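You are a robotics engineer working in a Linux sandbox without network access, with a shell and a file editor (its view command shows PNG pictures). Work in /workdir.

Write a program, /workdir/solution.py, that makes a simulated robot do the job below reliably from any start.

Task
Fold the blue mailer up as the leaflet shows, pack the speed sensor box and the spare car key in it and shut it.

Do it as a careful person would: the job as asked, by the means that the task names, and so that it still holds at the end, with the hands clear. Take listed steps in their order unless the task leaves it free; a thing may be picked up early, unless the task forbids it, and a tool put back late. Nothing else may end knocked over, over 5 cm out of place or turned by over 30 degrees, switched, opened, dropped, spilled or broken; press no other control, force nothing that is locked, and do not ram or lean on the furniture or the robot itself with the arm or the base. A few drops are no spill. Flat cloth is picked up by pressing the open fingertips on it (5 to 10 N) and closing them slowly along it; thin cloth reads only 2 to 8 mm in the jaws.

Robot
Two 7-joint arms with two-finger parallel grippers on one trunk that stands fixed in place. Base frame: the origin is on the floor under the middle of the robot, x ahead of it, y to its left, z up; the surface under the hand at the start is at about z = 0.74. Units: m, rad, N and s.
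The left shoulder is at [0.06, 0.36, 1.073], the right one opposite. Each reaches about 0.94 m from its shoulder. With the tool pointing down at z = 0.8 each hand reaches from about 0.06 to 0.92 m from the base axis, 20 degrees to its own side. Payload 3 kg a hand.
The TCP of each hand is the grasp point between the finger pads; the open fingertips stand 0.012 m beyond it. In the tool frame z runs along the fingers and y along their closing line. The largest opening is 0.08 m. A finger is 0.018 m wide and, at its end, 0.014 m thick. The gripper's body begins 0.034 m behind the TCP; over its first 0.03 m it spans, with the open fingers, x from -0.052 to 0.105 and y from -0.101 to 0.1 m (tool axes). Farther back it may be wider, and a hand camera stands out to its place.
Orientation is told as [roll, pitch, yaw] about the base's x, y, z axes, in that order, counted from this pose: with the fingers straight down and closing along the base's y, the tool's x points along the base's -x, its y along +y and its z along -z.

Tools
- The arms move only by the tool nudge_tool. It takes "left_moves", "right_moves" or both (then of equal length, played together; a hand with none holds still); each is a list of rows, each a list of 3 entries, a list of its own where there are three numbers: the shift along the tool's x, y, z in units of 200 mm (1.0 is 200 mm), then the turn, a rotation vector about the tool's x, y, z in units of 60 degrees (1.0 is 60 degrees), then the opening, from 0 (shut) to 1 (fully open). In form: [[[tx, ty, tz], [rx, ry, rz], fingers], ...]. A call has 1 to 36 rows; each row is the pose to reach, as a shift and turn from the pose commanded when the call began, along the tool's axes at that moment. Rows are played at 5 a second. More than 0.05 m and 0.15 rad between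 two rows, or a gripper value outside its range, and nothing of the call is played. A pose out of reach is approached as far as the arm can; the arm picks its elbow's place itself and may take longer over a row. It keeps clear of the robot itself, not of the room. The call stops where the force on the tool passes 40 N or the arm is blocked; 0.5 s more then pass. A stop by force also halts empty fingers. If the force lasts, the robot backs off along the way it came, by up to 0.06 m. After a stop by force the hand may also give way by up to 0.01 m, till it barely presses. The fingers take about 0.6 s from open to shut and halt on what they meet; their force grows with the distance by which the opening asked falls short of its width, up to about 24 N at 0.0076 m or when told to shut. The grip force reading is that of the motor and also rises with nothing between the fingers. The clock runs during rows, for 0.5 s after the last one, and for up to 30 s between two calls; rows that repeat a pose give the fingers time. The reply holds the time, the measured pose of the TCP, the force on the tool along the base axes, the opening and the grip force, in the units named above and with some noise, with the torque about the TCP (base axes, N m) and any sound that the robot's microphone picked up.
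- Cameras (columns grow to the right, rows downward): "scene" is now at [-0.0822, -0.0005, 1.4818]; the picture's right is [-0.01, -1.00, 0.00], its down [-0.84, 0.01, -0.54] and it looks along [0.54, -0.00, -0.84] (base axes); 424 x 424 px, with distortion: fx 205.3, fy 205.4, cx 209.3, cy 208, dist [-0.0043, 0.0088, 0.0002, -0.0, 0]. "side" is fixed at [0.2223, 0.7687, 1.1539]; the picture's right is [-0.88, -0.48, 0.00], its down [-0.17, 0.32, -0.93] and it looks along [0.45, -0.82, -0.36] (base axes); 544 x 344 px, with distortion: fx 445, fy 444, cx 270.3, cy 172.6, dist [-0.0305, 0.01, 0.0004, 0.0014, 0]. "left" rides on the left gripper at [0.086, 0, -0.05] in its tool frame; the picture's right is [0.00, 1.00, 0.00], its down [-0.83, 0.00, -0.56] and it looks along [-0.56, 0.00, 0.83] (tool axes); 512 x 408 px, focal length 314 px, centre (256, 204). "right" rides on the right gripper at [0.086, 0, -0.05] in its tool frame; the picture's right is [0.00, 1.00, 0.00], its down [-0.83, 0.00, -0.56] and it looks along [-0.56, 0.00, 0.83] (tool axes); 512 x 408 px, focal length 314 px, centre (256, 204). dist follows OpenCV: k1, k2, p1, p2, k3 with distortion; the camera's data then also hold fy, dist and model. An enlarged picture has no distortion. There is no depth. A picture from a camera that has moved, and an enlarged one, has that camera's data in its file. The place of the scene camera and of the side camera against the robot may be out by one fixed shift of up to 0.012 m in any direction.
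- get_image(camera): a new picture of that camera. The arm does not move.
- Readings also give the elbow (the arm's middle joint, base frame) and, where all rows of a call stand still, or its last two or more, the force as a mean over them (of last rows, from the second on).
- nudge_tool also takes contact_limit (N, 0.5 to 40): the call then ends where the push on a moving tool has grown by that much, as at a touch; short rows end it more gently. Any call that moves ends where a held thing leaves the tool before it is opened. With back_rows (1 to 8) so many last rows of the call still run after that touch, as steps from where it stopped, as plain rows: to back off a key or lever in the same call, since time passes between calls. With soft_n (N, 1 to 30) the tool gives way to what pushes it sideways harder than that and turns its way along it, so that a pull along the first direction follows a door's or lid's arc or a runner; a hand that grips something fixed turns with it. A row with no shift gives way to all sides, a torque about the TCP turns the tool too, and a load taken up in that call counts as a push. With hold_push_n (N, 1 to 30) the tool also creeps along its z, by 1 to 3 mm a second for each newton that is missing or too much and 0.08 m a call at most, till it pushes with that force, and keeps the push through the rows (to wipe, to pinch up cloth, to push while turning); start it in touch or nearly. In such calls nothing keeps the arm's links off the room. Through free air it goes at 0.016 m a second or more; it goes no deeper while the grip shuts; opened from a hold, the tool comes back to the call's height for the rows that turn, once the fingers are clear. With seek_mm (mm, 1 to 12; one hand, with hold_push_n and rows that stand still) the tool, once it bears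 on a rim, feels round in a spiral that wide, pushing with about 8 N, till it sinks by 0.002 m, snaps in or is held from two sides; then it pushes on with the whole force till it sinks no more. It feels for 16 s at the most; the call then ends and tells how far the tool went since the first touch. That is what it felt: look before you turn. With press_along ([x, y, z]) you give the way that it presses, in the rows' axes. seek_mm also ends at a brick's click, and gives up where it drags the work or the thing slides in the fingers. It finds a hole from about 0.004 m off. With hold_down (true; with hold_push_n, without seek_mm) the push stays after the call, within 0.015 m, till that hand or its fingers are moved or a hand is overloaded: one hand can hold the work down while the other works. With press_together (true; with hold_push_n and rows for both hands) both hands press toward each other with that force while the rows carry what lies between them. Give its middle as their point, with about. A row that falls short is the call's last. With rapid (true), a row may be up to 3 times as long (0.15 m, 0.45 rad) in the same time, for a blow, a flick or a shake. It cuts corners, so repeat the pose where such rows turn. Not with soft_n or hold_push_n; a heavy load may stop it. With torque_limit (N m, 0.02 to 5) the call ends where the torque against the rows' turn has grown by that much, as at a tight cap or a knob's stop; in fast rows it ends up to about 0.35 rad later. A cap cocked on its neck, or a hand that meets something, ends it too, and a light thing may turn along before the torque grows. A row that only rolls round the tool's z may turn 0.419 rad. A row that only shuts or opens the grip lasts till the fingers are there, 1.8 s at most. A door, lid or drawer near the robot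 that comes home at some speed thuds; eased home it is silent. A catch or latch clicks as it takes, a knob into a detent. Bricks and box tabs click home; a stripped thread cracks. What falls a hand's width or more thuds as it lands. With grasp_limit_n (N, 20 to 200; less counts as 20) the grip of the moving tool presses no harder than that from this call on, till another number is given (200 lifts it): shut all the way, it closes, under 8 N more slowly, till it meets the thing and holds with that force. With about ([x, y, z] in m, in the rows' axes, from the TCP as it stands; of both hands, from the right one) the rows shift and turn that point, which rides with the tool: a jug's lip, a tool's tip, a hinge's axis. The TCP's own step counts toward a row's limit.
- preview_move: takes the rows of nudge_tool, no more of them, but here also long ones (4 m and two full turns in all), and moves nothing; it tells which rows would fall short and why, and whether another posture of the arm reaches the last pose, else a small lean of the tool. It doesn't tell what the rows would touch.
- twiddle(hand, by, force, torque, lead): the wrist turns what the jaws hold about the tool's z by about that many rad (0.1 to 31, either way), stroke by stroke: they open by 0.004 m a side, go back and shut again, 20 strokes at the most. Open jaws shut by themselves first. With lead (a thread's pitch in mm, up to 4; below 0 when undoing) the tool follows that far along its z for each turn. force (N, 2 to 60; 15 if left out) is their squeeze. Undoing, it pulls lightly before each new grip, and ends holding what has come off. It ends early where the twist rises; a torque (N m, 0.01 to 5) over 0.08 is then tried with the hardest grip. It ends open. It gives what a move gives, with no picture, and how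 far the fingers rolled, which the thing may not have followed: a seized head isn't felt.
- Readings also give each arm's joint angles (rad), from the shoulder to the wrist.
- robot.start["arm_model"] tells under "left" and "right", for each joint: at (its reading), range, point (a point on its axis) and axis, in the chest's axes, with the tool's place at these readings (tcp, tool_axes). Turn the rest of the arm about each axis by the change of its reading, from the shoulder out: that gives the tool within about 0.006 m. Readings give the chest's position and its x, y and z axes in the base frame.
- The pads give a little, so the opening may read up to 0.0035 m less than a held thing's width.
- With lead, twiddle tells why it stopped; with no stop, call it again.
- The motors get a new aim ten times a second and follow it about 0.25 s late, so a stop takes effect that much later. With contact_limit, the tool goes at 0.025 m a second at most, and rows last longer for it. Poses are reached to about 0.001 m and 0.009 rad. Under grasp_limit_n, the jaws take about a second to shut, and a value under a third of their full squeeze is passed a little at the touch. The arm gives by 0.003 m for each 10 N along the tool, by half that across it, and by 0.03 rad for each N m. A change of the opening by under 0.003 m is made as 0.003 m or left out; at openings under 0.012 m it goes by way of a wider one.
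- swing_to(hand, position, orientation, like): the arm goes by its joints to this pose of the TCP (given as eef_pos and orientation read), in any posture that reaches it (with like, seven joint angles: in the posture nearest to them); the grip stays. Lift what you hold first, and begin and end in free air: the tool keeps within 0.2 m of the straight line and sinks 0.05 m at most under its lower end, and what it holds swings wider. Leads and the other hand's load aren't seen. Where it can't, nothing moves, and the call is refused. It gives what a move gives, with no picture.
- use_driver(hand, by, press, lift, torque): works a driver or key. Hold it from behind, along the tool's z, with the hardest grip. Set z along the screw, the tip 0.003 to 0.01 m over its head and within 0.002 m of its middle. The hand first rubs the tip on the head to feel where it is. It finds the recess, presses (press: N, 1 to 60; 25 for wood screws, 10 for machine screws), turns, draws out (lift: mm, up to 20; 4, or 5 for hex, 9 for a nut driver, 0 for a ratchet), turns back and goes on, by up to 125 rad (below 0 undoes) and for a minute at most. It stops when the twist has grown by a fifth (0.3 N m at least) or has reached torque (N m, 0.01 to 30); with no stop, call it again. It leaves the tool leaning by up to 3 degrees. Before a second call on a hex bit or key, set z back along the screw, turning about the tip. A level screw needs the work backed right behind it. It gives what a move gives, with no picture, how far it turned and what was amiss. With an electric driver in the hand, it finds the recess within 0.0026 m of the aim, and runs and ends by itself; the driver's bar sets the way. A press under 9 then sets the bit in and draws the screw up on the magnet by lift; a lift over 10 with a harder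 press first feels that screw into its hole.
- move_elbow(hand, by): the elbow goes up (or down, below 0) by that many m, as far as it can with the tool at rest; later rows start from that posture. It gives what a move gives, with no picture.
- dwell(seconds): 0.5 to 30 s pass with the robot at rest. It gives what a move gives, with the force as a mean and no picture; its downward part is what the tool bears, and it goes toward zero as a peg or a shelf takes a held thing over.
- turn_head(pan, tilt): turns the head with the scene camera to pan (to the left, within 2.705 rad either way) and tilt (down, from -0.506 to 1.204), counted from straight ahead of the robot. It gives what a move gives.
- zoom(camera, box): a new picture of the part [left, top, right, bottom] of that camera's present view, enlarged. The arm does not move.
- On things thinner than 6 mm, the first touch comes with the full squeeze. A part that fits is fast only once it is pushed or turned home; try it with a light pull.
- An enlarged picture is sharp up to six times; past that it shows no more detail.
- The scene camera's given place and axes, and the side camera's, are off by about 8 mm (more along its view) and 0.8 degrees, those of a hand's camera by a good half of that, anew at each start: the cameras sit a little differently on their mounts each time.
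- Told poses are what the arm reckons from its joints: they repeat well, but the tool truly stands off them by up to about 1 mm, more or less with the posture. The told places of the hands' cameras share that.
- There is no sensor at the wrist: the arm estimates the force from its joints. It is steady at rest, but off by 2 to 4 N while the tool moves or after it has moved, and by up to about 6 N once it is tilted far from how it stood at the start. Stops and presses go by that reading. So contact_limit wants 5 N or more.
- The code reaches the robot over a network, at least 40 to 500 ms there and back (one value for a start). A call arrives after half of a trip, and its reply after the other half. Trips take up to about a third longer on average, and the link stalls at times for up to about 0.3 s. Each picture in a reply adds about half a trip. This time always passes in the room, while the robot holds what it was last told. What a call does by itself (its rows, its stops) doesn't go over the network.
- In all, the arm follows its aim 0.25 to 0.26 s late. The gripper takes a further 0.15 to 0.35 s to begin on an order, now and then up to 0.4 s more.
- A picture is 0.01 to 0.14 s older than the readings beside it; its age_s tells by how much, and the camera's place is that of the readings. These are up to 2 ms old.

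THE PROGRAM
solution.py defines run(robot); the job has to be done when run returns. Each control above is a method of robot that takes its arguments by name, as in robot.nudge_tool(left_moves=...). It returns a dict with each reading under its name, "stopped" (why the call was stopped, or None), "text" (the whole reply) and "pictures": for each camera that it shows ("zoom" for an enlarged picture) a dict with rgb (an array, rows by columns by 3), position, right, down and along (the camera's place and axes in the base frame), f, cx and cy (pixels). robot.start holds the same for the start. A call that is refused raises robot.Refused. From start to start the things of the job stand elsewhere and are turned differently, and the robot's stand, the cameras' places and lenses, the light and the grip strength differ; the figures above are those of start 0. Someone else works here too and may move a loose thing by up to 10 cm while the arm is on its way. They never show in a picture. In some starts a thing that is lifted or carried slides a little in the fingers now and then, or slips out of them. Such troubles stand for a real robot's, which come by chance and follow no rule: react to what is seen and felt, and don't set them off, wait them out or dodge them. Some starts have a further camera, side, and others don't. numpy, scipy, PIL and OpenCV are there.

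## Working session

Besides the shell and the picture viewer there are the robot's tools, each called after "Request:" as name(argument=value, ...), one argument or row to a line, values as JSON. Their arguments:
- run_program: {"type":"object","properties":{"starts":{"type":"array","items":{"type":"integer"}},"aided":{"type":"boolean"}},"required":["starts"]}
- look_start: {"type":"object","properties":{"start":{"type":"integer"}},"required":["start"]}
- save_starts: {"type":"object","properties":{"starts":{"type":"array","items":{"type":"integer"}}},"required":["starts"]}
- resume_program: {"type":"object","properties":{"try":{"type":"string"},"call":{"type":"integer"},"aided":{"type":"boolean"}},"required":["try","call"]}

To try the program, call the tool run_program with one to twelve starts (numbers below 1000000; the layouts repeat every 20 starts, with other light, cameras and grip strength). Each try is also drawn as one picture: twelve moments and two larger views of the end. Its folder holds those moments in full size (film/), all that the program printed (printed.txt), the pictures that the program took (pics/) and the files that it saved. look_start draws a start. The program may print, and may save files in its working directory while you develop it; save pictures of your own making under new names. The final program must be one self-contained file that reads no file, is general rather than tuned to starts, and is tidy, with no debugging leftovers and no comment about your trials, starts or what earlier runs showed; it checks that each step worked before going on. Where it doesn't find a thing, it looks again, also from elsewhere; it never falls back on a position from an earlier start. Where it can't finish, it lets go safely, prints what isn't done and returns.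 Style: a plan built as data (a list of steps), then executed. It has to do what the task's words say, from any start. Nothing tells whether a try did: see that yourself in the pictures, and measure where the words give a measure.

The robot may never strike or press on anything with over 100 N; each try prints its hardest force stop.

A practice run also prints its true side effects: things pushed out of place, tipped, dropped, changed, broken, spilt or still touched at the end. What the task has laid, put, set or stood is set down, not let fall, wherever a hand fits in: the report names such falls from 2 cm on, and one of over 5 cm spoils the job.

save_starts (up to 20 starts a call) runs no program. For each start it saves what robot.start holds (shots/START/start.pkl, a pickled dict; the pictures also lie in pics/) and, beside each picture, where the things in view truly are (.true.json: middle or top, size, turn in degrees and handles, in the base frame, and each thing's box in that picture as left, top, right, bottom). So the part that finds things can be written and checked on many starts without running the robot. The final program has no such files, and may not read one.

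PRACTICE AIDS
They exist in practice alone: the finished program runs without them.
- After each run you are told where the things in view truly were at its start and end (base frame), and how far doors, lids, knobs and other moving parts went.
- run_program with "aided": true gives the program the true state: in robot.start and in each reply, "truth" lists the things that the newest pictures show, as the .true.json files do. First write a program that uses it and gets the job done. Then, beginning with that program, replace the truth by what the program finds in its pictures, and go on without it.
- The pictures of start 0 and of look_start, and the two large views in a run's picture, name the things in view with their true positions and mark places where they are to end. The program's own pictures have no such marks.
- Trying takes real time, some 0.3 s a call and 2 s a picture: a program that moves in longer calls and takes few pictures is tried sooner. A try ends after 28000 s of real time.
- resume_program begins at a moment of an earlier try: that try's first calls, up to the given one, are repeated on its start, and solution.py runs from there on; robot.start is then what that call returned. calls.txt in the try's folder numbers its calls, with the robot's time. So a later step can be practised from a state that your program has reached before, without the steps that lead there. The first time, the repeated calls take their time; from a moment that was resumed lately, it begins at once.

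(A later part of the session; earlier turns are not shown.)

View /workdir/pics/ends098.png

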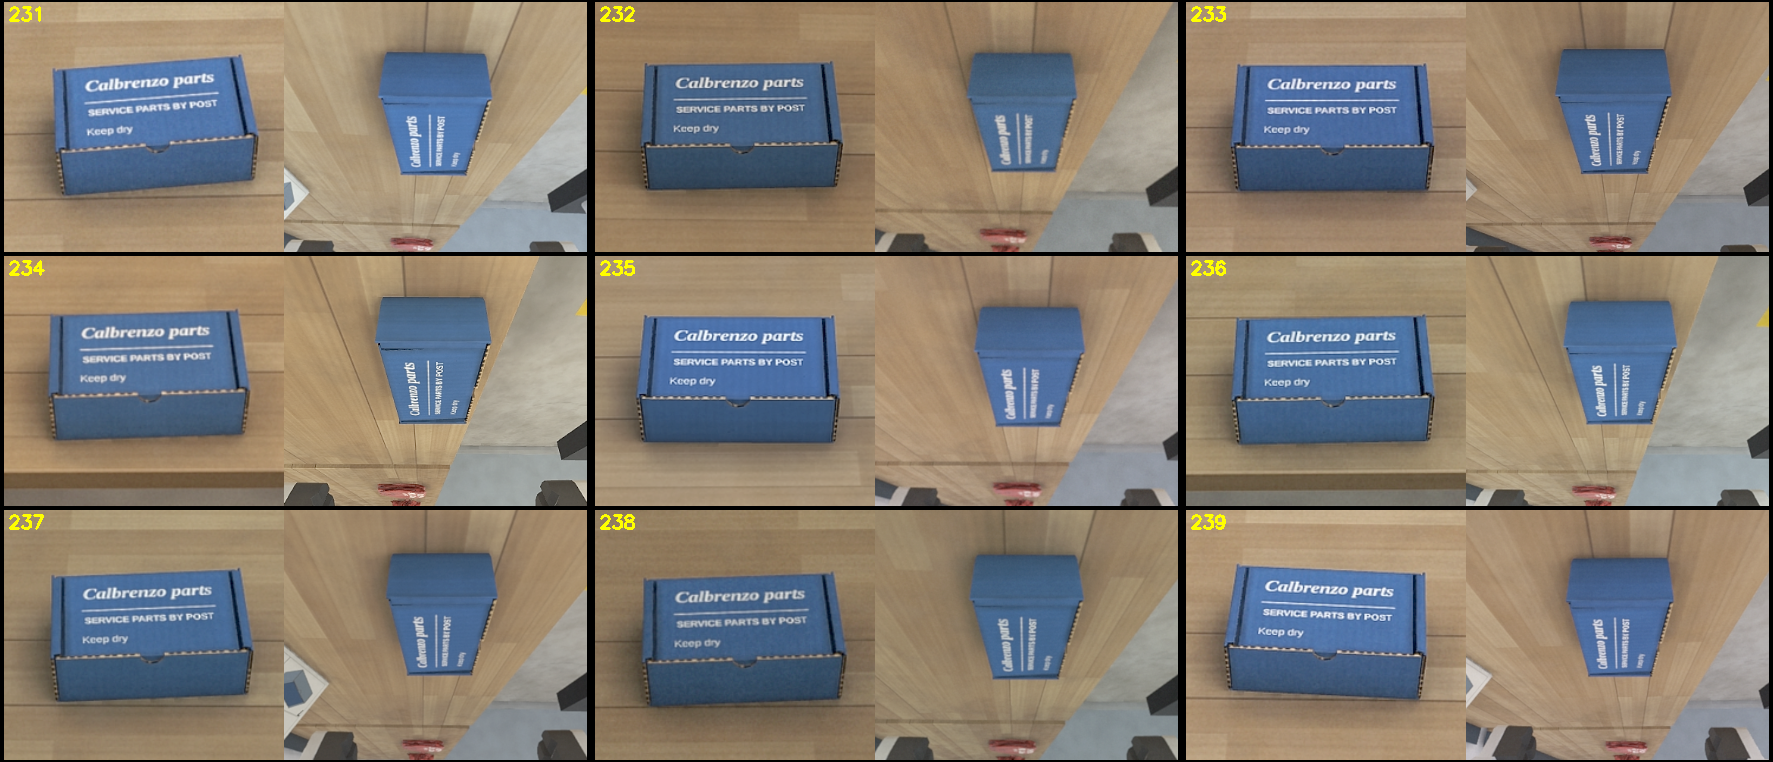

